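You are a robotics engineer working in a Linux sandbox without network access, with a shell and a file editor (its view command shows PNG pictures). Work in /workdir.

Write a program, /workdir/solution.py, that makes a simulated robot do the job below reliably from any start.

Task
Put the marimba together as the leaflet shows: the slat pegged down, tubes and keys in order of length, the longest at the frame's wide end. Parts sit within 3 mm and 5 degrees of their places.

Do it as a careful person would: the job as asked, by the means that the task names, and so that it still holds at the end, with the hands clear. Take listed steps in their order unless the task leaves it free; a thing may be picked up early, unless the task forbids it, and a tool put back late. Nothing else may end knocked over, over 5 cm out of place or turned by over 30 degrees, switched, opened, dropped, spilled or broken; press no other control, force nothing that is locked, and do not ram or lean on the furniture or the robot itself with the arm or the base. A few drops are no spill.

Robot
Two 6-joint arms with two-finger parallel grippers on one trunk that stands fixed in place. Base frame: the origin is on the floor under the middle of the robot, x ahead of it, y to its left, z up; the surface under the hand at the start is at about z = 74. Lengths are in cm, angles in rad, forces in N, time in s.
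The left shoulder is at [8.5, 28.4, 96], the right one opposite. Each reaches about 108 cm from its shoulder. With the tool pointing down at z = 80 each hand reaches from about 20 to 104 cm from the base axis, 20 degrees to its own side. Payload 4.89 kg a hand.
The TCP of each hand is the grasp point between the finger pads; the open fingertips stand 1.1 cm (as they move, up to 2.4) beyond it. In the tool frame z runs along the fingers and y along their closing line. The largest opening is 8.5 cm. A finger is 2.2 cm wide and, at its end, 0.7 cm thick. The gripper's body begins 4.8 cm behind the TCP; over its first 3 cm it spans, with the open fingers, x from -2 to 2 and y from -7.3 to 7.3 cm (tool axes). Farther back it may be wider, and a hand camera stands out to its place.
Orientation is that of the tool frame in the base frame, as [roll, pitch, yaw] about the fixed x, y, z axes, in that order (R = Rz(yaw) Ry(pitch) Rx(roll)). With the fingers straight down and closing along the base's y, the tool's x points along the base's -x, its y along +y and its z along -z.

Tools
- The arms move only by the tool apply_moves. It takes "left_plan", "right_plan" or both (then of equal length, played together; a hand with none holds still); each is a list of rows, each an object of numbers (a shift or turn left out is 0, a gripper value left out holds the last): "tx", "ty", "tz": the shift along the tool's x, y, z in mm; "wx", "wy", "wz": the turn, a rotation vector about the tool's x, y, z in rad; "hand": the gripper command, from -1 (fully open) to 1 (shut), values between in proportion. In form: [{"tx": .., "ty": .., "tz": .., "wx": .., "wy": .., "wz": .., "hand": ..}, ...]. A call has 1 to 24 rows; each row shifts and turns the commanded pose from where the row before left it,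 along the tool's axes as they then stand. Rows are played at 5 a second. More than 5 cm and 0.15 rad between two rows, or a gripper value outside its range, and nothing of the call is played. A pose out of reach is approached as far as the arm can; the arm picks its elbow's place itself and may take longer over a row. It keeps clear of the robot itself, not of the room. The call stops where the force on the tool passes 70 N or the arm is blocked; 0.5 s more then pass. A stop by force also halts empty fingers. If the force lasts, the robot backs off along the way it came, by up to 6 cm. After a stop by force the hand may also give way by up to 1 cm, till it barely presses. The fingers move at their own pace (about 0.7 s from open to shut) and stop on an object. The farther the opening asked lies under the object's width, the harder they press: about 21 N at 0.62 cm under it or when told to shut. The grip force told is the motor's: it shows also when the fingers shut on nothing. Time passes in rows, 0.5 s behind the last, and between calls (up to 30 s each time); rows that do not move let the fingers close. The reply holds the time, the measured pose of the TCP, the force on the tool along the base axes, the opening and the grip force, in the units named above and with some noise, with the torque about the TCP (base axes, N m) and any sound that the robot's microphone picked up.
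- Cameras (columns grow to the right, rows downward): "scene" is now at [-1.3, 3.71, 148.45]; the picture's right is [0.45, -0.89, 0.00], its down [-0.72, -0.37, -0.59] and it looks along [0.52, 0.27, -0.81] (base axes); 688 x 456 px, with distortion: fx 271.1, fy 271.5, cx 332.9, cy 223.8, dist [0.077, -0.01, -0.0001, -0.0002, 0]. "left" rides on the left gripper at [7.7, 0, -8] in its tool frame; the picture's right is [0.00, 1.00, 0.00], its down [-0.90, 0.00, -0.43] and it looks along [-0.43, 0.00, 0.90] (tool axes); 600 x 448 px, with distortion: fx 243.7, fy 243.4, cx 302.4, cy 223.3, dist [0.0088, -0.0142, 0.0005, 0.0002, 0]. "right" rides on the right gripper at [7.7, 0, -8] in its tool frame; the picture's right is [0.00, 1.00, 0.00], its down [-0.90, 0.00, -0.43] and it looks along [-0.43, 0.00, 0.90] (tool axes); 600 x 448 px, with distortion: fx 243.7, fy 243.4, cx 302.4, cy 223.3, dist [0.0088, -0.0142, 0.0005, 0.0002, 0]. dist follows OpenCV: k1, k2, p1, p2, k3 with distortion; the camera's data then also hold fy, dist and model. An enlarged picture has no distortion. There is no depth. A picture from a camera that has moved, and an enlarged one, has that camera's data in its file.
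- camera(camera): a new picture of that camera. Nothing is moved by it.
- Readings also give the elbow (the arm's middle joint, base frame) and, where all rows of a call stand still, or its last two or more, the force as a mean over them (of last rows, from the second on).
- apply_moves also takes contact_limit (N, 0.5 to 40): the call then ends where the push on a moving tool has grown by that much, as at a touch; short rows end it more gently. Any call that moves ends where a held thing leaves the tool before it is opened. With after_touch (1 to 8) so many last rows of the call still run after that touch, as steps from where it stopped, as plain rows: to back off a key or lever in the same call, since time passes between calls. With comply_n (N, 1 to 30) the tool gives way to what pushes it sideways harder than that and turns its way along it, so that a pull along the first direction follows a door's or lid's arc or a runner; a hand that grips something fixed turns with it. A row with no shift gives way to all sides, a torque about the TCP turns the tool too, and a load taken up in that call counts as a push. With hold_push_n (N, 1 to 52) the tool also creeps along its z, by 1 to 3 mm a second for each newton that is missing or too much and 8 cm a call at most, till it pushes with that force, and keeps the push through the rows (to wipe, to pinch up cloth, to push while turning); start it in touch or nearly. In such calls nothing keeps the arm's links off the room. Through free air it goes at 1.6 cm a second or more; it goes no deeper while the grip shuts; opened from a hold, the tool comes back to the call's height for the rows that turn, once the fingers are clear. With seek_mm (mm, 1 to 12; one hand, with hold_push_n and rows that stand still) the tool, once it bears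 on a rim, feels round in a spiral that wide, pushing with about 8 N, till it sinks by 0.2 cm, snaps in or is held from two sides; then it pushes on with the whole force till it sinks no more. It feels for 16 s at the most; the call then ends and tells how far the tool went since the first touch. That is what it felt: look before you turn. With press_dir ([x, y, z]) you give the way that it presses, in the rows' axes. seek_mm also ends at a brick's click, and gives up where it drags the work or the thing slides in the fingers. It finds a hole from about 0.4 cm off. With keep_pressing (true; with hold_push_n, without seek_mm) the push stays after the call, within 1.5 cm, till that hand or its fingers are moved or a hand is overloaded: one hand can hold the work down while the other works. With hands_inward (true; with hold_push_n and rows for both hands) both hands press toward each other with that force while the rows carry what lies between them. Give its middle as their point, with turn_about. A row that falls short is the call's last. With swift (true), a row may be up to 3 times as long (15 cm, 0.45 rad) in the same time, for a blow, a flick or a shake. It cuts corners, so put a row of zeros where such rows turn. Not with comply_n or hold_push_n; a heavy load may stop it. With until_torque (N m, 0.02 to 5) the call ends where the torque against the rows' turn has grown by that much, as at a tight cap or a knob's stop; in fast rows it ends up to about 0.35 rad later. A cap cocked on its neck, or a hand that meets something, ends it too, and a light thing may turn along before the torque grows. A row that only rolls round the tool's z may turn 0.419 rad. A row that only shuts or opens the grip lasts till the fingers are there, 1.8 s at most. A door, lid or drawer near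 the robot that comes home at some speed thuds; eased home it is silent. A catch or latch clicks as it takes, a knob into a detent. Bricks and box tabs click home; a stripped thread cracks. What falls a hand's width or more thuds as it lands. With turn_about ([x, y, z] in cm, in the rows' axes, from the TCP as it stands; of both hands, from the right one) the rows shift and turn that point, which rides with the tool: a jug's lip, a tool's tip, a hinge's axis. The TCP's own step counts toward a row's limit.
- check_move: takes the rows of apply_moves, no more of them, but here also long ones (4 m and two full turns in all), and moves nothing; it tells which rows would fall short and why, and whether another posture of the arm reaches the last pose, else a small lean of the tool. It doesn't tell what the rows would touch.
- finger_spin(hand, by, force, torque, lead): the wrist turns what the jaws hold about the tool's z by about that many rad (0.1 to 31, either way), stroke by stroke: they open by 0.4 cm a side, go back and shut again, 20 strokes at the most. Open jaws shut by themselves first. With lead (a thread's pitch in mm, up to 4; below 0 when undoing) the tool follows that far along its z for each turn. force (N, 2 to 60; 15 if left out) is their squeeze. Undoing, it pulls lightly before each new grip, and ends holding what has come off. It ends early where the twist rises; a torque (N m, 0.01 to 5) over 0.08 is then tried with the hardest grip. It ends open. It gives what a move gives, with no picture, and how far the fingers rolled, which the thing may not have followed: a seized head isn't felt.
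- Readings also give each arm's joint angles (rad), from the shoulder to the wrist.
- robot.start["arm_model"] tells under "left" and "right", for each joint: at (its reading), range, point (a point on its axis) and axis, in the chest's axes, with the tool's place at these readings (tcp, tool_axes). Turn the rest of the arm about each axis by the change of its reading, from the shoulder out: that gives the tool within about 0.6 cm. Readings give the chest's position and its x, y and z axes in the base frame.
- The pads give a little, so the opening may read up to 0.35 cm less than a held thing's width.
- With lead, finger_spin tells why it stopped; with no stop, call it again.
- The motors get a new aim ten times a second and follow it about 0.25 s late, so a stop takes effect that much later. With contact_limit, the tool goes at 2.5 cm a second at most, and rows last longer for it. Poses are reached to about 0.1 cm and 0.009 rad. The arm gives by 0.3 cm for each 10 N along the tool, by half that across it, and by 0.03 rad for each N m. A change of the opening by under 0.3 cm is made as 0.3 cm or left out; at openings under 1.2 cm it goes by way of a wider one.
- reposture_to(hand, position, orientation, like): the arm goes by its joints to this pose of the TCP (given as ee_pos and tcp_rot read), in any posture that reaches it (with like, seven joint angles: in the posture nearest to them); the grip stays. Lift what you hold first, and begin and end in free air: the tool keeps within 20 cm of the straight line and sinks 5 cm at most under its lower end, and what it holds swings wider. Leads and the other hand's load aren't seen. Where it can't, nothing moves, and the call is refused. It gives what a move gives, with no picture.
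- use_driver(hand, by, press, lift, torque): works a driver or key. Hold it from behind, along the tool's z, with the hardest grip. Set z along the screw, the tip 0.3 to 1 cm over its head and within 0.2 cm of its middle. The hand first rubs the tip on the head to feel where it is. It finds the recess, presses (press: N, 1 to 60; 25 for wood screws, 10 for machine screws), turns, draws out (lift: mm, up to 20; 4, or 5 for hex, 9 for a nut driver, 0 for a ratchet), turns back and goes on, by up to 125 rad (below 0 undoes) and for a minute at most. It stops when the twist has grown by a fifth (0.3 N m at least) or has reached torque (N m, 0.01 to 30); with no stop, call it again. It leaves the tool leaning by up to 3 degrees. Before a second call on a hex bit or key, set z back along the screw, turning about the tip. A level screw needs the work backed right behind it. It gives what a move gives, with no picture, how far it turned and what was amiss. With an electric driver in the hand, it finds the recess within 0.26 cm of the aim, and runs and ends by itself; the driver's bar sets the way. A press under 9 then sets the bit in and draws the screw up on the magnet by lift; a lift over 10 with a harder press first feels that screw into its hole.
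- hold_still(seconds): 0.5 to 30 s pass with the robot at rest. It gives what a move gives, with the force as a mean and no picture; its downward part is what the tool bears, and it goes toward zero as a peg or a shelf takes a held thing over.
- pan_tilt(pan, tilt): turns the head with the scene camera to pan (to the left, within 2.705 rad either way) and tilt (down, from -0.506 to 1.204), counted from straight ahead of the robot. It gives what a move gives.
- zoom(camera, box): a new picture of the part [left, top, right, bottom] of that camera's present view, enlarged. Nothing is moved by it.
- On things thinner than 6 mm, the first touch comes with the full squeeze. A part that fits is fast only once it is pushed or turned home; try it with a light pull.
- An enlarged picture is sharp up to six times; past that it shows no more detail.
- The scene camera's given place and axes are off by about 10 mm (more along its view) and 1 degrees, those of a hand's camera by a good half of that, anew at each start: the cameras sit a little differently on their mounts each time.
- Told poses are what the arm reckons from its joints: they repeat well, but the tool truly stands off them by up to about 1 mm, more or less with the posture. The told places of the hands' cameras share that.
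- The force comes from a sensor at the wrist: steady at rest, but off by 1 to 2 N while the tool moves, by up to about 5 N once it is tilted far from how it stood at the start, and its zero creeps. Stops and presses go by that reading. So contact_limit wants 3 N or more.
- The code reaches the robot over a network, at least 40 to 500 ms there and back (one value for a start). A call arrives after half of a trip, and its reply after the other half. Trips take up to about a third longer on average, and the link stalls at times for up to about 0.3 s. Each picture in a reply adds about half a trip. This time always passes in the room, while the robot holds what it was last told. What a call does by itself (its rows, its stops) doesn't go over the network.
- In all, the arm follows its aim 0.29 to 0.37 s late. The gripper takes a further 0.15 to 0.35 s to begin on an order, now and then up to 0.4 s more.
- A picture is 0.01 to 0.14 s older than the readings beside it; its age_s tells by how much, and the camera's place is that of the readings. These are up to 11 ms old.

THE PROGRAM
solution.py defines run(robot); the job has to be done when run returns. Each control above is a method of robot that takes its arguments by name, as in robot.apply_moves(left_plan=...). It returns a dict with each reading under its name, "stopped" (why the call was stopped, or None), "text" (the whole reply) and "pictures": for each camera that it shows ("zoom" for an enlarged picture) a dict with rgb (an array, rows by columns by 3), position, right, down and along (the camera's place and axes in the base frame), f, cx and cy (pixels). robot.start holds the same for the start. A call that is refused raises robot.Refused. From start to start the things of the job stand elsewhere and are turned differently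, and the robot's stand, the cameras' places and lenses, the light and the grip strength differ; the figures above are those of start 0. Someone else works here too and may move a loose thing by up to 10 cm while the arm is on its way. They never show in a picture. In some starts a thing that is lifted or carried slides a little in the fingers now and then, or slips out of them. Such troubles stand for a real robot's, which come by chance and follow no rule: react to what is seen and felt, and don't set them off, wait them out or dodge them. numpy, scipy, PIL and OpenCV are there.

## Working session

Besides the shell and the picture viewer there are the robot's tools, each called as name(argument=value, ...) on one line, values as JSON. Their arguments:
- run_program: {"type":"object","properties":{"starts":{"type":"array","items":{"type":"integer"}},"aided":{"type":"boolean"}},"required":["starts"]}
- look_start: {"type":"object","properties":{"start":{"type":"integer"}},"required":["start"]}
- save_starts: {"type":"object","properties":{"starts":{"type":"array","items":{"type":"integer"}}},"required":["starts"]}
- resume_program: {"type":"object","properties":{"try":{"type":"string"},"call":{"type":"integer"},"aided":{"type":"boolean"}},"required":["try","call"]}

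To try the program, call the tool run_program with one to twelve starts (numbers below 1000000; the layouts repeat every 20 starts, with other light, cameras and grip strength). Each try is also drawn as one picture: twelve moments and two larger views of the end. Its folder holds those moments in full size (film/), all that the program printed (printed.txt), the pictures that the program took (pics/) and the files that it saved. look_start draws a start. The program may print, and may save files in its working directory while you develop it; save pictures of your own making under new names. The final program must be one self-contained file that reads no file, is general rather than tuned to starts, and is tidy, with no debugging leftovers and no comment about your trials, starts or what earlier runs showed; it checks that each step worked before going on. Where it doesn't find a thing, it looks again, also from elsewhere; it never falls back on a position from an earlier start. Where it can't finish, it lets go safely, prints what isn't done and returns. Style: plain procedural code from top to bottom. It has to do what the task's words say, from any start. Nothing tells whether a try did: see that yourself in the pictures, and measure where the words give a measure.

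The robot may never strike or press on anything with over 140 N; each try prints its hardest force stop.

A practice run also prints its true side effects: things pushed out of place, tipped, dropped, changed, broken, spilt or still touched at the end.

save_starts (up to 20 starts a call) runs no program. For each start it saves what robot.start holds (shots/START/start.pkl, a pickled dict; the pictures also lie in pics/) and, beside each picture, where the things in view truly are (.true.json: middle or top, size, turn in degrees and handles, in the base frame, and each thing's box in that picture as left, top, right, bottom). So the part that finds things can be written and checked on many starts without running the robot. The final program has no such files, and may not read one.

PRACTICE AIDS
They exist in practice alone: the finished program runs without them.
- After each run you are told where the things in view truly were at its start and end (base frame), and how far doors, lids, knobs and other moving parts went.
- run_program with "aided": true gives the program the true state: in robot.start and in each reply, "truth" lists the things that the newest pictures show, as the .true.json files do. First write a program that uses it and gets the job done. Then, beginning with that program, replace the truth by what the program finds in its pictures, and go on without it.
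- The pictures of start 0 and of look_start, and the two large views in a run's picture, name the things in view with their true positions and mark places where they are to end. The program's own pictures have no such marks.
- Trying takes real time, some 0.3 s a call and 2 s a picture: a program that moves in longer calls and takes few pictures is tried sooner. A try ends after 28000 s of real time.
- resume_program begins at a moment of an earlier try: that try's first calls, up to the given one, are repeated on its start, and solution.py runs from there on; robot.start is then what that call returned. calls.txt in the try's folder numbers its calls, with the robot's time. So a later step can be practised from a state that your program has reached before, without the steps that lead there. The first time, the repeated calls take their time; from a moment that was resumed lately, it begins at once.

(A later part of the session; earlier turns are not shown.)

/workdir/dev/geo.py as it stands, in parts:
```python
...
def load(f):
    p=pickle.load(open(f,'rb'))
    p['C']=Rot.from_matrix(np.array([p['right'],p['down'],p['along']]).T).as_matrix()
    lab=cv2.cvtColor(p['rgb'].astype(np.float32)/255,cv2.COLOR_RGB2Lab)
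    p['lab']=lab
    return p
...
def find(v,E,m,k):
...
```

run_program(starts=[0,2,5,13,17,18], aided=true)

```text
start 0: the program crashed; ended at 113 s after 66 calls; force stops 0; side effects: none; picture: runs/007_start0/film.png
truly, at the start (base frame, cm): marimba frame middle [52.3, 31.2, 81.7], turned -93.0 degrees; tube slat middle [34.4, 30.5, 74.4], turned 98.0 degrees; slat peg middle [44.7, -1.3, 76.1], turned -43.0 degrees; slat peg middle [45.9, -17.7, 76.1], turned -175.0 degrees; longest bamboo tube middle [33.1, 6.5, 79.8], turned 118.0 degrees; longest marimba key middle [56.8, 63.9, 74.5], turned -2.0 degrees; second longest bamboo tube middle [38.7, 80.8, 79.3], turned -167.0 degrees; second longest marimba key middle [41.1, 64.7, 74.5], turned 177.0 degrees; third longest bamboo tube middle [42.2, 6.1, 78.9], turned 126.0 degrees; third longest marimba key middle [72.0, 68.2, 74.5], turned 133.0 degrees; middle bamboo tube middle [33.7, 59.3, 78.4], turned 33.0 degrees; middle marimba key middle [56.2, -5.8, 74.5], turned -8.0 degrees; third shortest bamboo tube middle [35.8, -2.9, 78.0], turned 136.0 degrees; third shortest marimba key middle [48.0, 64.6, 74.5], turned 170.0 degrees; second shortest bamboo tube middle [35.0, 67.5, 77.5], turned -102.0 degrees; second shortest marimba key middle [66.1, 0.3, 74.5], turned -17.0 degrees
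truly, at the end (base frame, cm): marimba frame middle [52.3, 31.2, 81.7], turned -93.0 degrees; tube slat middle [34.5, 30.5, 74.4], turned 98.0 degrees; slat peg middle [44.7, -1.3, 76.1], turned -43.0 degrees; slat peg middle [45.9, -17.7, 76.1], turned -175.0 degrees; longest bamboo tube middle [33.1, 6.5, 79.8], turned 118.0 degrees; longest marimba key middle [56.8, 63.9, 74.5], turned -2.0 degrees; second longest marimba key middle [41.1, 64.7, 74.5], turned 177.0 degrees; third longest bamboo tube middle [42.2, 6.1, 78.9], turned 126.0 degrees; third longest marimba key middle [72.0, 68.2, 74.5], turned 133.0 degrees; middle bamboo tube middle [33.7, 59.3, 78.4], turned 33.0 degrees; middle marimba key middle [56.2, -5.8, 74.5], turned -8.0 degrees; third shortest bamboo tube middle [35.8, -2.9, 78.0], turned 136.0 degrees; third shortest marimba key middle [48.0, 64.6, 74.5], turned 170.0 degrees; second shortest marimba key middle [66.1, 0.3, 74.5], turned -17.0 degrees; shortest bamboo tube middle [35.5, -12.6, 77.1], turned -95.0 degrees; shortest marimba key middle [50.3, -4.2, 74.5], turned 0.0 degrees
tube slat
    grip [-2.3  0.1  1.9] 0 0 4.2 20.8 68.1
    lift [-2.4  0.   2. ] 0 0 4.2 20.6 71.2
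    carry [-2.4 -0.   2. ] 0 0 4.2 20.7 73.2
    back [-2.3  0.   2. ] 0 0 4.2 20.6 75.3
longest marimba key
    grip [-0.  -0.   1.9] 90 0 3.0 20.5 96.5
    lift [-0.   0.   1.9] 90 0 3.0 21.1 99.6
    carry [-0.1 -0.1  1.9] 90 0 3.0 20.7 102.3
    back [-0. -0.  2.] 90 0 3.0 20.6 105.3
second longest bamboo tube
Traceback (most recent call last):
  File "solution.py", line 85, in run
    t=near(name,known[i]);c=np.array(t['centre']);top=t['foot_top_z'][1];y=np.radians(t['yaw']);wrap=lambda a:(a+np.pi/2)%np.pi-np.pi/2
  File "solution.py", line 55, in near
    return min([t for t in S['truth'] if t['name']==name],key=lambda t:np.linalg.norm(np.array(t['centre'][:2])-c[:2]))
ValueError: min() iterable argument is empty

start 2: the program ran to its end; ended at 439 s after 217 calls; force stops 0; side effects: none; picture: runs/007_start2/film.png
truly, at the start (base frame, cm): marimba frame middle [62.1, 16.3, 81.7], turned -83.0 degrees; tube slat middle [44.7, 15.5, 74.4], turned -94.0 degrees; slat peg middle [55.2, -17.0, 76.1], turned 151.0 degrees; slat peg middle [48.2, -30.6, 76.1], turned 95.0 degrees; longest bamboo tube middle [44.5, -12.9, 79.8], turned -62.0 degrees; longest marimba key middle [65.6, 53.0, 74.5], turned 0.0 degrees; second longest bamboo tube middle [44.6, 57.9, 79.3], turned 4.0 degrees; second longest marimba key middle [52.7, 57.3, 74.5], turned -178.0 degrees; third longest bamboo tube middle [52.3, -9.6, 78.9], turned -44.0 degrees; third longest marimba key middle [81.6, 51.4, 74.5], turned -84.0 degrees; middle bamboo tube middle [41.5, 40.6, 78.4], turned -99.0 degrees; middle marimba key middle [66.8, -20.7, 74.5], turned 5.0 degrees; third shortest bamboo tube middle [42.5, -31.3, 78.0], turned 155.0 degrees; third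 shortest marimba key middle [60.2, 51.1, 74.5], turned -3.0 degrees; second shortest bamboo tube middle [42.1, 47.4, 77.5], turned -157.0 degrees; second shortest marimba key middle [72.5, -14.8, 74.5], turned -2.0 degrees
truly, at the end (base frame, cm): marimba frame middle [62.1, 16.3, 81.7], turned -83.0 degrees; tube slat middle [44.8, 15.5, 74.4], turned -94.0 degrees; slat peg middle [55.2, -17.0, 76.1], turned 151.0 degrees; slat peg middle [48.2, -30.6, 76.1], turned 89.0 degrees; longest bamboo tube middle [44.5, -12.9, 79.8], turned -61.0 degrees; longest marimba key middle [65.6, 53.0, 74.5], turned 0.0 degrees; second longest bamboo tube middle [44.6, 57.9, 79.4], turned 2.0 degrees; second longest marimba key middle [52.7, 57.3, 74.5], turned -178.0 degrees; third longest bamboo tube middle [52.3, -9.6, 78.9], turned -44.0 degrees; third longest marimba key middle [81.6, 51.5, 74.5], turned -84.0 degrees; middle bamboo tube middle [41.6, 40.6, 78.5], turned -98.0 degrees; middle marimba key middle [66.8, -20.7, 74.5], turned 5.0 degrees; third shortest bamboo tube middle [42.5, -31.3, 78.0], turned 154.0 degrees; third shortest marimba key middle [60.2, 51.1, 74.5], turned -3.0 degrees; second shortest bamboo tube middle [42.1, 47.4, 77.5], turned -157.0 degrees; second shortest marimba key middle [72.5, -14.8, 74.5], turned -2.0 degrees

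start 5: the program crashed; ended at 147 s after 81 calls; force stops 1, the hardest at 72 N; side effects: none; picture: runs/007_start5/film.png
truly, at the start (base frame, cm): marimba frame middle [55.8, 13.1, 81.7], turned -88.0 degrees; tube slat middle [37.0, 14.8, 74.4], turned -103.0 degrees; slat peg middle [44.3, -18.6, 76.3], turned -88.0 degrees; slat peg middle [59.4, -32.5, 76.1], turned 130.0 degrees; longest bamboo tube middle [35.3, -18.2, 79.8], turned 125.0 degrees; longest marimba key middle [54.7, 47.8, 74.5], turned 1.0 degrees; second longest bamboo tube middle [35.4, 58.3, 79.3], turned -22.0 degrees; second longest marimba key middle [42.4, 47.7, 74.5], turned 7.0 degrees; third longest bamboo tube middle [44.2, -12.5, 78.9], turned -94.0 degrees; third longest marimba key middle [74.6, 50.7, 74.5], turned 103.0 degrees; middle bamboo tube middle [35.8, 39.0, 78.4], turned -159.0 degrees; middle marimba key middle [57.3, -18.6, 74.5], turned 11.0 degrees; third shortest bamboo tube middle [38.5, -35.0, 78.0], turned -35.0 degrees; third shortest marimba key middle [48.9, 50.0, 74.5], turned -1.0 degrees; second shortest bamboo tube middle [32.5, 51.7, 77.5], turned -93.0 degrees; second shortest marimba key middle [66.1, -21.1, 74.5], turned -180.0 degrees
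truly, at the end (base frame, cm): marimba frame middle [55.8, 13.1, 81.7], turned -88.0 degrees; tube slat middle [37.1, 14.8, 74.4], turned -103.0 degrees; slat peg middle [44.3, -18.6, 76.3], turned -88.0 degrees; slat peg middle [59.4, -32.5, 76.1], turned 130.0 degrees; longest bamboo tube middle [35.3, -18.2, 79.8], turned 125.0 degrees; longest marimba key middle [64.6, 49.6, 74.5], turned 1.0 degrees; second longest marimba key middle [42.4, 47.7, 74.5], turned 7.0 degrees; third longest bamboo tube middle [44.2, -12.5, 78.9], turned -94.0 degrees; third longest marimba key middle [75.7, 50.7, 74.5], turned 103.0 degrees; middle bamboo tube middle [35.8, 39.0, 78.4], turned -159.0 degrees; middle marimba key middle [57.3, -18.6, 74.5], turned 11.0 degrees; third shortest bamboo tube middle [38.5, -35.0, 78.0], turned -35.0 degrees; third shortest marimba key middle [48.9, 50.0, 74.5], turned -1.0 degrees; second shortest marimba key middle [66.1, -21.1, 74.5], turned -180.0 degrees; shortest bamboo tube middle [35.3, -24.1, 77.1], turned 177.0 degrees; shortest marimba key middle [50.3, -21.1, 74.5], turned -2.0 degrees
tube slat
    grip [-2.5  0.   2. ] 0 0 4.2 44.6 73.0
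    lift [-2.5  0.1  2.1] 0 0 4.2 43.8 76.3
    carry [-2.5  0.   2.1] 0 0 4.2 44.4 78.4
    back [-2.5  0.1  2. ] 0 0 4.2 44.7 81.0
longest marimba key
MOVED approach 4 longest marimba key [54.7 47.8 74.5] [62.5, 49.4, 74.5] 1.0 3.0 0 99.7 [54.71, 47.81, 80.12] [38.01, -44.96, 108.11]
    grip [0.1 1.2 3. ] 270 0 0.0 34.9 112.5
left [ 62.5  49.4 104. ] err [ 1.000e-02 -2.000e-02 -2.043e+01] [-2. -2.  2.] [0.1, 0.4, -0.6] 0.0 stopped in row 3 (left hand): the held thing left the tool; the commanded pose is now the measured one 113.8 []
    lift [0.1 1.3 9.1] 270 0 0.0 36.0 113.8
MOVED slip longest marimba key [62.5 49.4 74.5] [63.8, 49.5, 74.5] 1.0 3.0 0 115.5 [62.5, 49.38, 83.58] [38.01, -44.96, 108.11]
MOVED slip third longest marimba key [74.6 50.7 74.5] [75.0, 50.7, 74.5] 103.0 103.0 0 115.5 [62.5, 49.38, 83.58] [38.01, -44.96, 108.11]
    grip [0.1 0.7 3. ] 268 0 0.0 33.3 128.6
    lift [ 0.1  0.9 30.5] 268 0 0.0 0.0 131.8
    carry [35.8 14.8 30.4] 268 0 0.0 0.1 134.9
    back [ 0.   0.9 30.4] 268 0 0.0 0.0 138.5
MOVED put longest marimba key [63.8 49.5 74.5] [64.6, 49.6, 74.5] 1.0 1.0 0 147.1 [63.76, 49.49, 101.94] [38.01, -44.97, 108.11]
MOVED put third longest marimba key [75.  50.7 74.5] [75.7, 50.7, 74.5] 103.0 103.0 0 147.1 [63.76, 49.49, 101.94] [38.01, -44.97, 108.11]
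second longest bamboo tube
Traceback (most recent call last):
  File "solution.py", line 85, in run
    t=near(name,known[i]);c=np.array(t['centre']);top=t['foot_top_z'][1];y=np.radians(t['yaw']);wrap=lambda a:(a+np.pi/2)%np.pi-np.pi/2
  File "solution.py", line 55, in near
    return min([t for t in S['truth'] if t['name']==name],key=lambda t:np.linalg.norm(np.array(t['centre'][:2])-c[:2]))
ValueError: min() iterable argument is empty

start 13: the program crashed; ended at 119 s after 66 calls; force stops 0; side effects: none; picture: runs/007_start13/film.png
truly, at the start (base frame, cm): marimba frame middle [46.6, 28.5, 81.7], turned -79.0 degrees; tube slat middle [26.2, 30.7, 74.4], turned -91.0 degrees; slat peg middle [33.4, -3.6, 76.1], turned -162.0 degrees; slat peg middle [43.2, -17.7, 76.1], turned -82.0 degrees; longest bamboo tube middle [30.2, 2.4, 79.8], turned 136.0 degrees; longest marimba key middle [50.2, 68.1, 74.5], turned -4.0 degrees; second longest bamboo tube middle [34.6, 81.2, 79.3], turned 86.0 degrees; second longest marimba key middle [38.4, 64.1, 74.5], turned -2.0 degrees; third longest bamboo tube middle [37.6, 3.1, 78.9], turned -87.0 degrees; third longest marimba key middle [59.3, 67.8, 74.5], turned 170.0 degrees; middle bamboo tube middle [24.2, 54.0, 78.4], turned 73.0 degrees; middle marimba key middle [51.5, -3.5, 74.5], turned 0.0 degrees; third shortest bamboo tube middle [27.2, -13.0, 78.0], turned 114.0 degrees; third shortest marimba key middle [43.7, 61.8, 74.5], turned 0.0 degrees; second shortest bamboo tube middle [28.5, 71.9, 77.5], turned 58.0 degrees; second shortest marimba key middle [69.2, 2.5, 74.5], turned 73.0 degrees
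truly, at the end (base frame, cm): marimba frame middle [46.6, 28.5, 81.7], turned -79.0 degrees; tube slat middle [26.2, 30.7, 74.4], turned -91.0 degrees; slat peg middle [33.4, -3.6, 76.1], turned -162.0 degrees; slat peg middle [43.2, -17.7, 76.1], turned -82.0 degrees; longest bamboo tube middle [30.2, 2.4, 79.8], turned 136.0 degrees; longest marimba key middle [50.2, 68.1, 74.5], turned -4.0 degrees; second longest bamboo tube middle [34.6, 81.2, 79.3], turned 86.0 degrees; second longest marimba key middle [38.4, 64.1, 74.5], turned -2.0 degrees; third longest bamboo tube middle [37.6, 3.1, 78.9], turned -87.0 degrees; third longest marimba key middle [59.3, 67.8, 74.5], turned 170.0 degrees; middle bamboo tube middle [24.2, 54.0, 78.4], turned 73.0 degrees; middle marimba key middle [51.5, -3.5, 74.5], turned 0.0 degrees; third shortest bamboo tube middle [27.2, -13.0, 78.0], turned 114.0 degrees; third shortest marimba key middle [43.7, 61.8, 74.5], turned 0.0 degrees; second shortest bamboo tube middle [28.5, 71.9, 77.5], turned 58.0 degrees; second shortest marimba key middle [69.2, 2.5, 74.5], turned 73.0 degrees
tube slat
    grip [-2.5  0.   8.7] 0 0 0.0 16.2 72.5
    lift [-2.6 -0.  36.3] 0 0 0.0 16.4 75.7
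    carry [-2.1 16.5 36.2] 0 0 0.0 16.4 77.8
    back [-2.6  0.  36.3] 0 0 0.0 16.8 80.3
longest marimba key
    grip [-0.   0.   8.7] 90 0 0.0 12.5 101.2
    lift [-0.1  0.  36.2] 90 0 0.0 12.4 104.4
    carry [-40.1  -4.9  36.2] 90 0 0.0 12.1 107.5
    back [-0.   0.  36.2] 90 0 0.0 13.1 111.0
second longest bamboo tube
Traceback (most recent call last):
  File "solution.py", line 85, in run
    t=near(name,known[i]);c=np.array(t['centre']);top=t['foot_top_z'][1];y=np.radians(t['yaw']);wrap=lambda a:(a+np.pi/2)%np.pi-np.pi/2
  File "solution.py", line 55, in near
    return min([t for t in S['truth'] if t['name']==name],key=lambda t:np.linalg.norm(np.array(t['centre'][:2])-c[:2]))
ValueError: min() iterable argument is empty

start 17: the program crashed; ended at 127 s after 66 calls; force stops 0; side effects: none; picture: runs/007_start17/film.png
truly, at the start (base frame, cm): marimba frame middle [60.4, 15.2, 81.7], turned -86.0 degrees; tube slat middle [44.3, 15.8, 74.4], turned -95.0 degrees; slat peg middle [45.0, -9.4, 76.1], turned 6.0 degrees; slat peg middle [39.6, -29.2, 74.8], turned 89.0 degrees; longest bamboo tube middle [38.1, -10.1, 79.8], turned 91.0 degrees; longest marimba key middle [60.8, 51.2, 74.5], turned 5.0 degrees; second longest bamboo tube middle [38.7, 62.5, 79.3], turned -30.0 degrees; second longest marimba key middle [47.0, 50.8, 74.5], turned 4.0 degrees; third longest bamboo tube middle [49.7, -9.9, 78.9], turned 10.0 degrees; third longest marimba key middle [86.3, 36.6, 74.5], turned 84.0 degrees; middle bamboo tube middle [39.1, 41.2, 78.4], turned -98.0 degrees; middle marimba key middle [62.1, -22.6, 74.5], turned 0.0 degrees; third shortest bamboo tube middle [39.4, -25.2, 78.0], turned -120.0 degrees; third shortest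 marimba key middle [53.4, 48.6, 74.5], turned -8.0 degrees; second shortest bamboo tube middle [40.7, 52.5, 77.5], turned -81.0 degrees; second shortest marimba key middle [74.2, -16.1, 74.5], turned 6.0 degrees
truly, at the end (base frame, cm): marimba frame middle [60.4, 15.2, 81.7], turned -86.0 degrees; tube slat middle [44.3, 15.8, 74.4], turned -95.0 degrees; slat peg middle [45.0, -9.4, 76.1], turned 6.0 degrees; slat peg middle [39.6, -29.2, 74.8], turned 89.0 degrees; longest bamboo tube middle [38.1, -10.1, 79.8], turned 91.0 degrees; longest marimba key middle [60.8, 51.2, 74.5], turned 5.0 degrees; second longest marimba key middle [47.0, 50.8, 74.5], turned 4.0 degrees; third longest bamboo tube middle [49.7, -9.9, 78.9], turned 10.0 degrees; third longest marimba key middle [86.3, 36.6, 74.5], turned 84.0 degrees; middle bamboo tube middle [39.1, 41.2, 78.4], turned -98.0 degrees; middle marimba key middle [62.1, -22.6, 74.5], turned 0.0 degrees; third shortest bamboo tube middle [39.4, -25.2, 78.0], turned -120.0 degrees; third shortest marimba key middle [53.4, 48.6, 74.5], turned -8.0 degrees; second shortest bamboo tube middle [40.7, 52.5, 77.5], turned -81.0 degrees; second shortest marimba key middle [74.2, -16.1, 74.5], turned 6.0 degrees; shortest bamboo tube middle [45.0, -17.2, 77.1], turned 172.0 degrees
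tube slat
    grip [-2.4  0.   1.9] 0 0 4.21 26.9 75.9
    lift [-2.4 -0.   2. ] 0 0 4.21 27.1 79.4
    carry [-2.4  0.   2.4] 0 4 4.21 27.0 81.3
    back [-2.3 -0.   2.4] 0 4 4.21 26.4 83.8
left [44.09 13.41 76.5 ] err [-0.   -0.03  0.17] [-2. -0.  0.] [0.0, -0.5, 0.5] 4.21 stopped in row 4 (left hand): the force on the tool changed by as much as was asked; the commanded pose now lies on the row's line, as far along as the tool got 88.1 []
longest marimba key
    grip [-0.  -0.   2.1] 270 0 2.99 27.5 107.8
    lift [-0.1 -0.1  2.1] 270 0 2.99 26.8 111.1
    carry [-0.1 -0.1  2.1] 270 0 2.99 26.8 114.2
    back [-0.  -0.   2.2] 270 0 2.99 26.8 117.9
left [60.8  51.2  76.65] err [-0.05  0.02  0.52] [ 2.  1. -0.] [-0.5, -0.4, 0.6] 2.99 stopped in row 4 (left hand): the force on the tool changed by as much as was asked; the commanded pose now lies on the row's line, as far along as the tool got 122.1 []
second longest bamboo tube
Traceback (most recent call last):
  File "solution.py", line 85, in run
    t=near(name,known[i]);c=np.array(t['centre']);top=t['foot_top_z'][1];y=np.radians(t['yaw']);wrap=lambda a:(a+np.pi/2)%np.pi-np.pi/2
  File "solution.py", line 55, in near
    return min([t for t in S['truth'] if t['name']==name],key=lambda t:np.linalg.norm(np.array(t['centre'][:2])-c[:2]))
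ValueError: min() iterable argument is empty

start 18: the program crashed; ended at 110 s after 66 calls; force stops 0; side effects: none; picture: runs/007_start18/film.png
truly, at the start (base frame, cm): marimba frame middle [50.6, 20.9, 81.7], turned -95.0 degrees; tube slat middle [34.8, 20.8, 74.4], turned -89.0 degrees; slat peg middle [44.7, -16.3, 76.3], turned -85.0 degrees; slat peg middle [50.7, -22.3, 76.1], turned 57.0 degrees; longest bamboo tube middle [32.0, -3.8, 79.8], turned 138.0 degrees; longest marimba key middle [57.8, 57.4, 74.5], turned 2.0 degrees; second longest bamboo tube middle [33.5, 62.7, 79.3], turned 150.0 degrees; second longest marimba key middle [44.2, 54.3, 74.5], turned 3.0 degrees; third longest bamboo tube middle [34.6, -10.1, 78.9], turned 113.0 degrees; third longest marimba key middle [69.5, 50.1, 74.5], turned 29.0 degrees; middle bamboo tube middle [34.7, 46.1, 78.4], turned 57.0 degrees; middle marimba key middle [59.9, -16.8, 74.5], turned 9.0 degrees; third shortest bamboo tube middle [32.4, -25.8, 78.0], turned -138.0 degrees; third shortest marimba key middle [51.6, 53.3, 74.5], turned -3.0 degrees; second shortest bamboo tube middle [30.9, 52.7, 77.5], turned -79.0 degrees; second shortest marimba key middle [71.8, -4.0, 74.5], turned -57.0 degrees
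truly, at the end (base frame, cm): marimba frame middle [50.6, 20.9, 81.7], turned -95.0 degrees; tube slat middle [34.8, 20.8, 74.4], turned -89.0 degrees; slat peg middle [44.7, -16.3, 76.3], turned -85.0 degrees; slat peg middle [50.7, -22.3, 76.1], turned 57.0 degrees; longest bamboo tube middle [32.0, -3.8, 79.8], turned 138.0 degrees; longest marimba key middle [57.9, 57.4, 74.5], turned 2.0 degrees; second longest marimba key middle [44.2, 54.3, 74.5], turned 3.0 degrees; third longest bamboo tube middle [34.6, -10.1, 78.9], turned 113.0 degrees; third longest marimba key middle [69.5, 50.1, 74.5], turned 29.0 degrees; middle bamboo tube middle [34.7, 46.1, 78.4], turned 57.0 degrees; middle marimba key middle [59.9, -16.8, 74.5], turned 9.0 degrees; third shortest bamboo tube middle [32.4, -25.8, 78.0], turned -138.0 degrees; third shortest marimba key middle [51.6, 53.3, 74.5], turned -3.0 degrees; second shortest marimba key middle [71.8, -4.0, 74.5], turned -57.0 degrees; shortest bamboo tube middle [36.6, -16.8, 77.1], turned -132.0 degrees; shortest marimba key middle [51.6, -11.7, 74.5], turned -10.0 degrees
tube slat
    grip [-2.4 -0.   1.9] 180 0 4.2 31.9 67.0
    lift [-2.3  0.   2. ] 180 0 4.2 31.1 70.1
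    carry [-2.4  0.   1.9] 180 0 4.2 31.9 71.8
    back [-2.3 -0.   2. ] 180 0 4.2 31.9 73.9
longest marimba key
    grip [ 0.1 -0.   2. ] 270 0 3.01 31.4 92.5
    lift [ 0.1 -0.   2. ] 270 0 3.01 31.7 95.7
    carry [ 0.  -0.   2.3] 270 0 3.01 31.9 98.6
    back [0.1 0.  2.2] 270 0 3.01 31.8 101.8
second longest bamboo tube
Traceback (most recent call last):
  File "solution.py", line 85, in run
    t=near(name,known[i]);c=np.array(t['centre']);top=t['foot_top_z'][1];y=np.radians(t['yaw']);wrap=lambda a:(a+np.pi/2)%np.pi-np.pi/2
  File "solution.py", line 55, in near
    return min([t for t in S['truth'] if t['name']==name],key=lambda t:np.linalg.norm(np.array(t['centre'][:2])-c[:2]))
ValueError: min() iterable argument is empty
```

```bash
cd /workdir; for d in $(ls -d runs/* | tail -6); do echo $d; grep -E 'MOVED|stopped|tilted|Error' $d/printed.txt | cut -c1-290; done
```

```text
runs/007_start0
ValueError: min() iterable argument is empty
runs/007_start13
ValueError: min() iterable argument is empty
runs/007_start17
left [44.09 13.41 76.5 ] err [-0.   -0.03  0.17] [-2. -0.  0.] [0.0, -0.5, 0.5] 4.21 stopped in row 4 (left hand): the force on the tool changed by as much as was asked; the commanded pose now lies on the row's line, as far along as the tool got 88.1 []
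left [60.8  51.2  76.65] err [-0.05  0.02  0.52] [ 2.  1. -0.] [-0.5, -0.4, 0.6] 2.99 stopped in row 4 (left hand): the force on the tool changed by as much as was asked; the commanded pose now lies on the row's line, as far along as the tool got 122.1 []
ValueError: min() iterable argument is empty
runs/007_start18
ValueError: min() iterable argument is empty
runs/007_start2
runs/007_start5
MOVED approach 4 longest marimba key [54.7 47.8 74.5] [62.5, 49.4, 74.5] 1.0 3.0 0 99.7 [54.71, 47.81, 80.12] [38.01, -44.96, 108.11]
left [ 62.5  49.4 104. ] err [ 1.000e-02 -2.000e-02 -2.043e+01] [-2. -2.  2.] [0.1, 0.4, -0.6] 0.0 stopped in row 3 (left hand): the held thing left the tool; the commanded pose is now the measured one 113.8 []
MOVED slip longest marimba key [62.5 49.4 74.5] [63.8, 49.5, 74.5] 1.0 3.0 0 115.5 [62.5, 49.38, 83.58] [38.01, -44.96, 108.11]
MOVED slip third longest marimba key [74.6 50.7 74.5] [75.0, 50.7, 74.5] 103.0 103.0 0 115.5 [62.5, 49.38, 83.58] [38.01, -44.96, 108.11]
MOVED put longest marimba key [63.8 49.5 74.5] [64.6, 49.6, 74.5] 1.0 1.0 0 147.1 [63.76, 49.49, 101.94] [38.01, -44.97, 108.11]
MOVED put third longest marimba key [75.  50.7 74.5] [75.7, 50.7, 74.5] 103.0 103.0 0 147.1 [63.76, 49.49, 101.94] [38.01, -44.97, 108.11]
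ValueError: min() iterable argument is empty
```

```bash
cd /workdir
cd runs/007_start5; sed -n '58,81p' calls.txt | cut -c1-200; cd ../007_start13; sed -n '1,22p' calls.txt | grep -v -E '(apply_moves|camera)$' | cut -c1-250; python3 -c "
import pickle
for n in ['cleft%d'%k for k in range(4)]+['uleft%d'%k for k in range(4)]: print(n,pickle.load(open(n+'.pkl','rb'))['tool'][0])
from PIL import Image
im=Image.new('RGB',(1200,896))
for i,k in enumerate(['../007_start5/pre5','../007_start5/uleft1','../007_start17/uright3','../007_start17/uleft1']): im.paste(Image.open(k+'.png'),((i%2)*600,(i//2)*448))
im.save('/workdir/pics/a.jpg',quality=88)"; grep -E 'carry|back' ../007_start2/printed.txt | awk '{$NF="";print}' | tr '\n' ';'
```

```text
58 104.7 s apply_moves
59 106.8 s apply_moves
60 108.5 s apply_moves
61 108.7 s camera
62 110.8 s apply_moves
63 112.5 s apply_moves
64 113.8 s apply_moves
65 115.5 s hold_still
66 117.7 s apply_moves
67 119.1 s apply_moves
68 121.0 s apply_moves
69 123.1 s apply_moves
70 124.7 s apply_moves
71 125.0 s camera
72 127.1 s apply_moves
73 128.6 s apply_moves
74 131.8 s apply_moves
75 134.9 s apply_moves
76 135.1 s camera
77 138.5 s apply_moves
78 141.0 s apply_moves
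79 142.7 s apply_moves
80 144.6 s apply_moves
81 147.1 s apply_moves
cleft0 [ 36.42  29.58 105.97]
cleft1 [36.4  25.53 99.98]
cleft2 [36.42 33.6  99.97]
cleft3 [32.38 29.62 95.02]
uleft0 [ 34.63  54.54 105.03]
uleft1 [ 58.62  56.48 105.05]
uleft2 [ 58.59  74.5  105.02]
uleft3 [ 34.64  74.5  105.05]
carry [-2.4 -0. 2. ] 0 0 4.21 23.8 ;back [-2.4 0. 2. ] 0 0 4.21 23.9 ;carry [-0. 0.1 2.1] 270 0 3.0 24.3 ;back [-0.1 -0.1 2.1] 270 0 3.0 23.9 ;carry [-0. 0. 6.6] 150 0 2.92 23.7 ;back [0.1 0.1 6.6] 150 0 2.92 23.6 ;carry [0. 0.1 2.1] 90 0 3.0 23.8 ;back [-0. -0.1 2.1] 90 0 3.0 24.0 ;carry [-0.1 0. 2.2] 90 0 3.0 23.4 ;back [-0.1 0.1 2.2] 90 0 3.0 23.4 ;carry [0. 0. 5.8] 173 0 2.96 23.4 ;back [0. 0. 5.8] 173 0 2.96 24.3 ;carry [ 0.1 -0.1 3.3] 239 2 1.6 23.7 ;back [ 0. -0.1 3.2] 239 2 1.6 23.8 ;carry [-0.1 -0. 3.2] 310 0 1.6 24.3 ;back [-0. 0. 3.2] 304 0 1.56 23.7 ;carry [-0. 0. 7.2] 107 0 2.89 24.0 ;back [-0. -0.1 7.1] 107 0 2.89 23.8 ;carry [ 0. -0.1 6.3] 90 0 3.0 24.1 ;back [0. 0. 6.3] 90 0 3.0 24.1 ;carry [-0.1 0. 2.1] 270 0 3.0 23.6 ;back [-0.1 -0. 2.1] 270 0 3.0 23.6 ;carry [-0.1 -0.1 5.4] 334 1 2.96 23.7 ;back [-0.1 0. 5.3] 334 1 2.96 24.2 ;
```

View /workdir/pics/a.jpg

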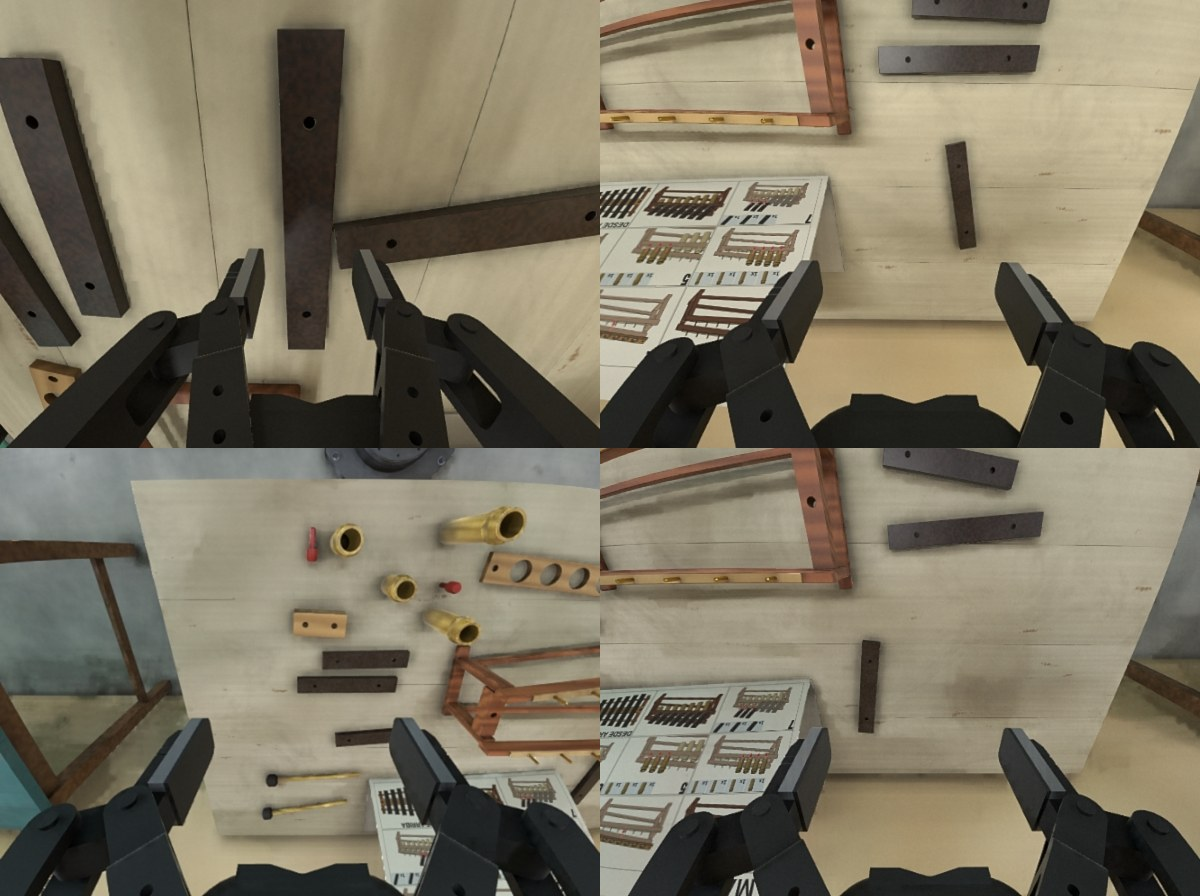

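```bash
cd /workdir
cat > dev/g5.py <<'E'
from geo import *
import glob,json
for d in sorted(glob.glob('/workdir/runs/007_*'))+['/workdir/runs/004_start2']:
  for h in('left','right'):
    fs=glob.glob(d+'/?%s*.pkl'%h) or [d+'/v%02d.pkl'%k for k in (range(11) if h=='left' else range(11,16))]
    P=[pickle.load(open(f,'rb')) for f in fs]
    A=np.vstack([np.c_[p['tool'][1],np.eye(3)] for p in P]+[np.array([[0,0,0,0,0,.03]])]);b=np.r_[np.concatenate([p['position']-p['tool'][0] for p in P]),0]
    x=np.linalg.lstsq(A,b,rcond=None)[0]
    r=np.array([Rot.from_matrix(p['tool'][1].T@np.array([p['right'],p['down'],p['along']]).T).as_rotvec() for p in P])
    print(d[-8:],h,x,(A@x-b).std().round(3),r.mean(0),P[0]['f'],P[0]['dist'][:2])
for s in range(20):
    print([(s,t['name'],t['tilt']) for t in json.load(open(f'/workdir/shots/{s}/pics/000_scene.true.json'))['things'] if t['tilt']>2] or '',end='')
E
cd dev; python3 g5.py
```

```text
7_start0 left [ 7.694  0.009 -7.967 -0.025 -0.012  0.018] 0.016 [-0.35  -0.347  1.543] 243.7 [ 0.009 -0.014]
7_start0 right [ 7.703 -0.011 -7.803  0.03   0.101  0.128] 0.013 [-0.35  -0.346  1.542] 243.7 [ 0.009 -0.014]
_start13 left [ 7.686 -0.005 -7.852  0.008 -0.008  0.141] 0.013 [-0.348 -0.35   1.543] 243.7 [ 0.009 -0.014]
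_start13 right [ 7.667 -0.027 -7.825 -0.055 -0.046  0.123] 0.016 [-0.348 -0.349  1.544] 243.7 [ 0.009 -0.014]
_start17 left [ 7.686 -0.019 -8.041 -0.027  0.011 -0.047] 0.014 [-0.349 -0.348  1.543] 243.7 [ 0.009 -0.014]
_start17 right [ 7.67  -0.01  -7.949 -0.044  0.105 -0.015] 0.011 [-0.349 -0.347  1.543] 243.7 [ 0.009 -0.014]
_start18 left [ 7.679  0.    -8.016 -0.02  -0.021 -0.018] 0.014 [-0.349 -0.348  1.543] 243.7 [ 0.009 -0.014]
_start18 right [ 7.673  0.015 -7.87  -0.073  0.056  0.07 ] 0.016 [-0.349 -0.349  1.543] 243.7 [ 0.009 -0.014]
7_start2 left [ 7.675  0.006 -8.006 -0.003  0.022 -0.012] 0.013 [-0.348 -0.349  1.543] 243.7 [ 0.009 -0.014]
7_start2 right [ 7.687 -0.015 -7.941  0.044 -0.062 -0.03 ] 0.014 [-0.349 -0.35   1.542] 243.7 [ 0.009 -0.014]
7_start5 left [ 7.694 -0.012 -7.895 -0.015  0.006  0.097] 0.015 [-0.347 -0.349  1.543] 243.7 [ 0.009 -0.014]
7_start5 right [ 7.683  0.002 -7.989  0.038  0.053 -0.047] 0.012 [-0.347 -0.349  1.542] 243.7 [ 0.009 -0.014]
4_start2 left [ 7.694 -0.002 -7.961  0.023  0.014  0.017] 0.016 [-0.349 -0.349  1.543] 243.7 [ 0.009 -0.014]
4_start2 right [ 7.696  0.007 -7.981  0.061 -0.077 -0.064] 0.013 [-0.349 -0.349  1.543] 243.7 [ 0.009 -0.014]
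[(1, 'slat peg', 3)][(9, 'slat peg', 6)][(11, 'slat peg', 90)][(17, 'slat peg', 90)]
```

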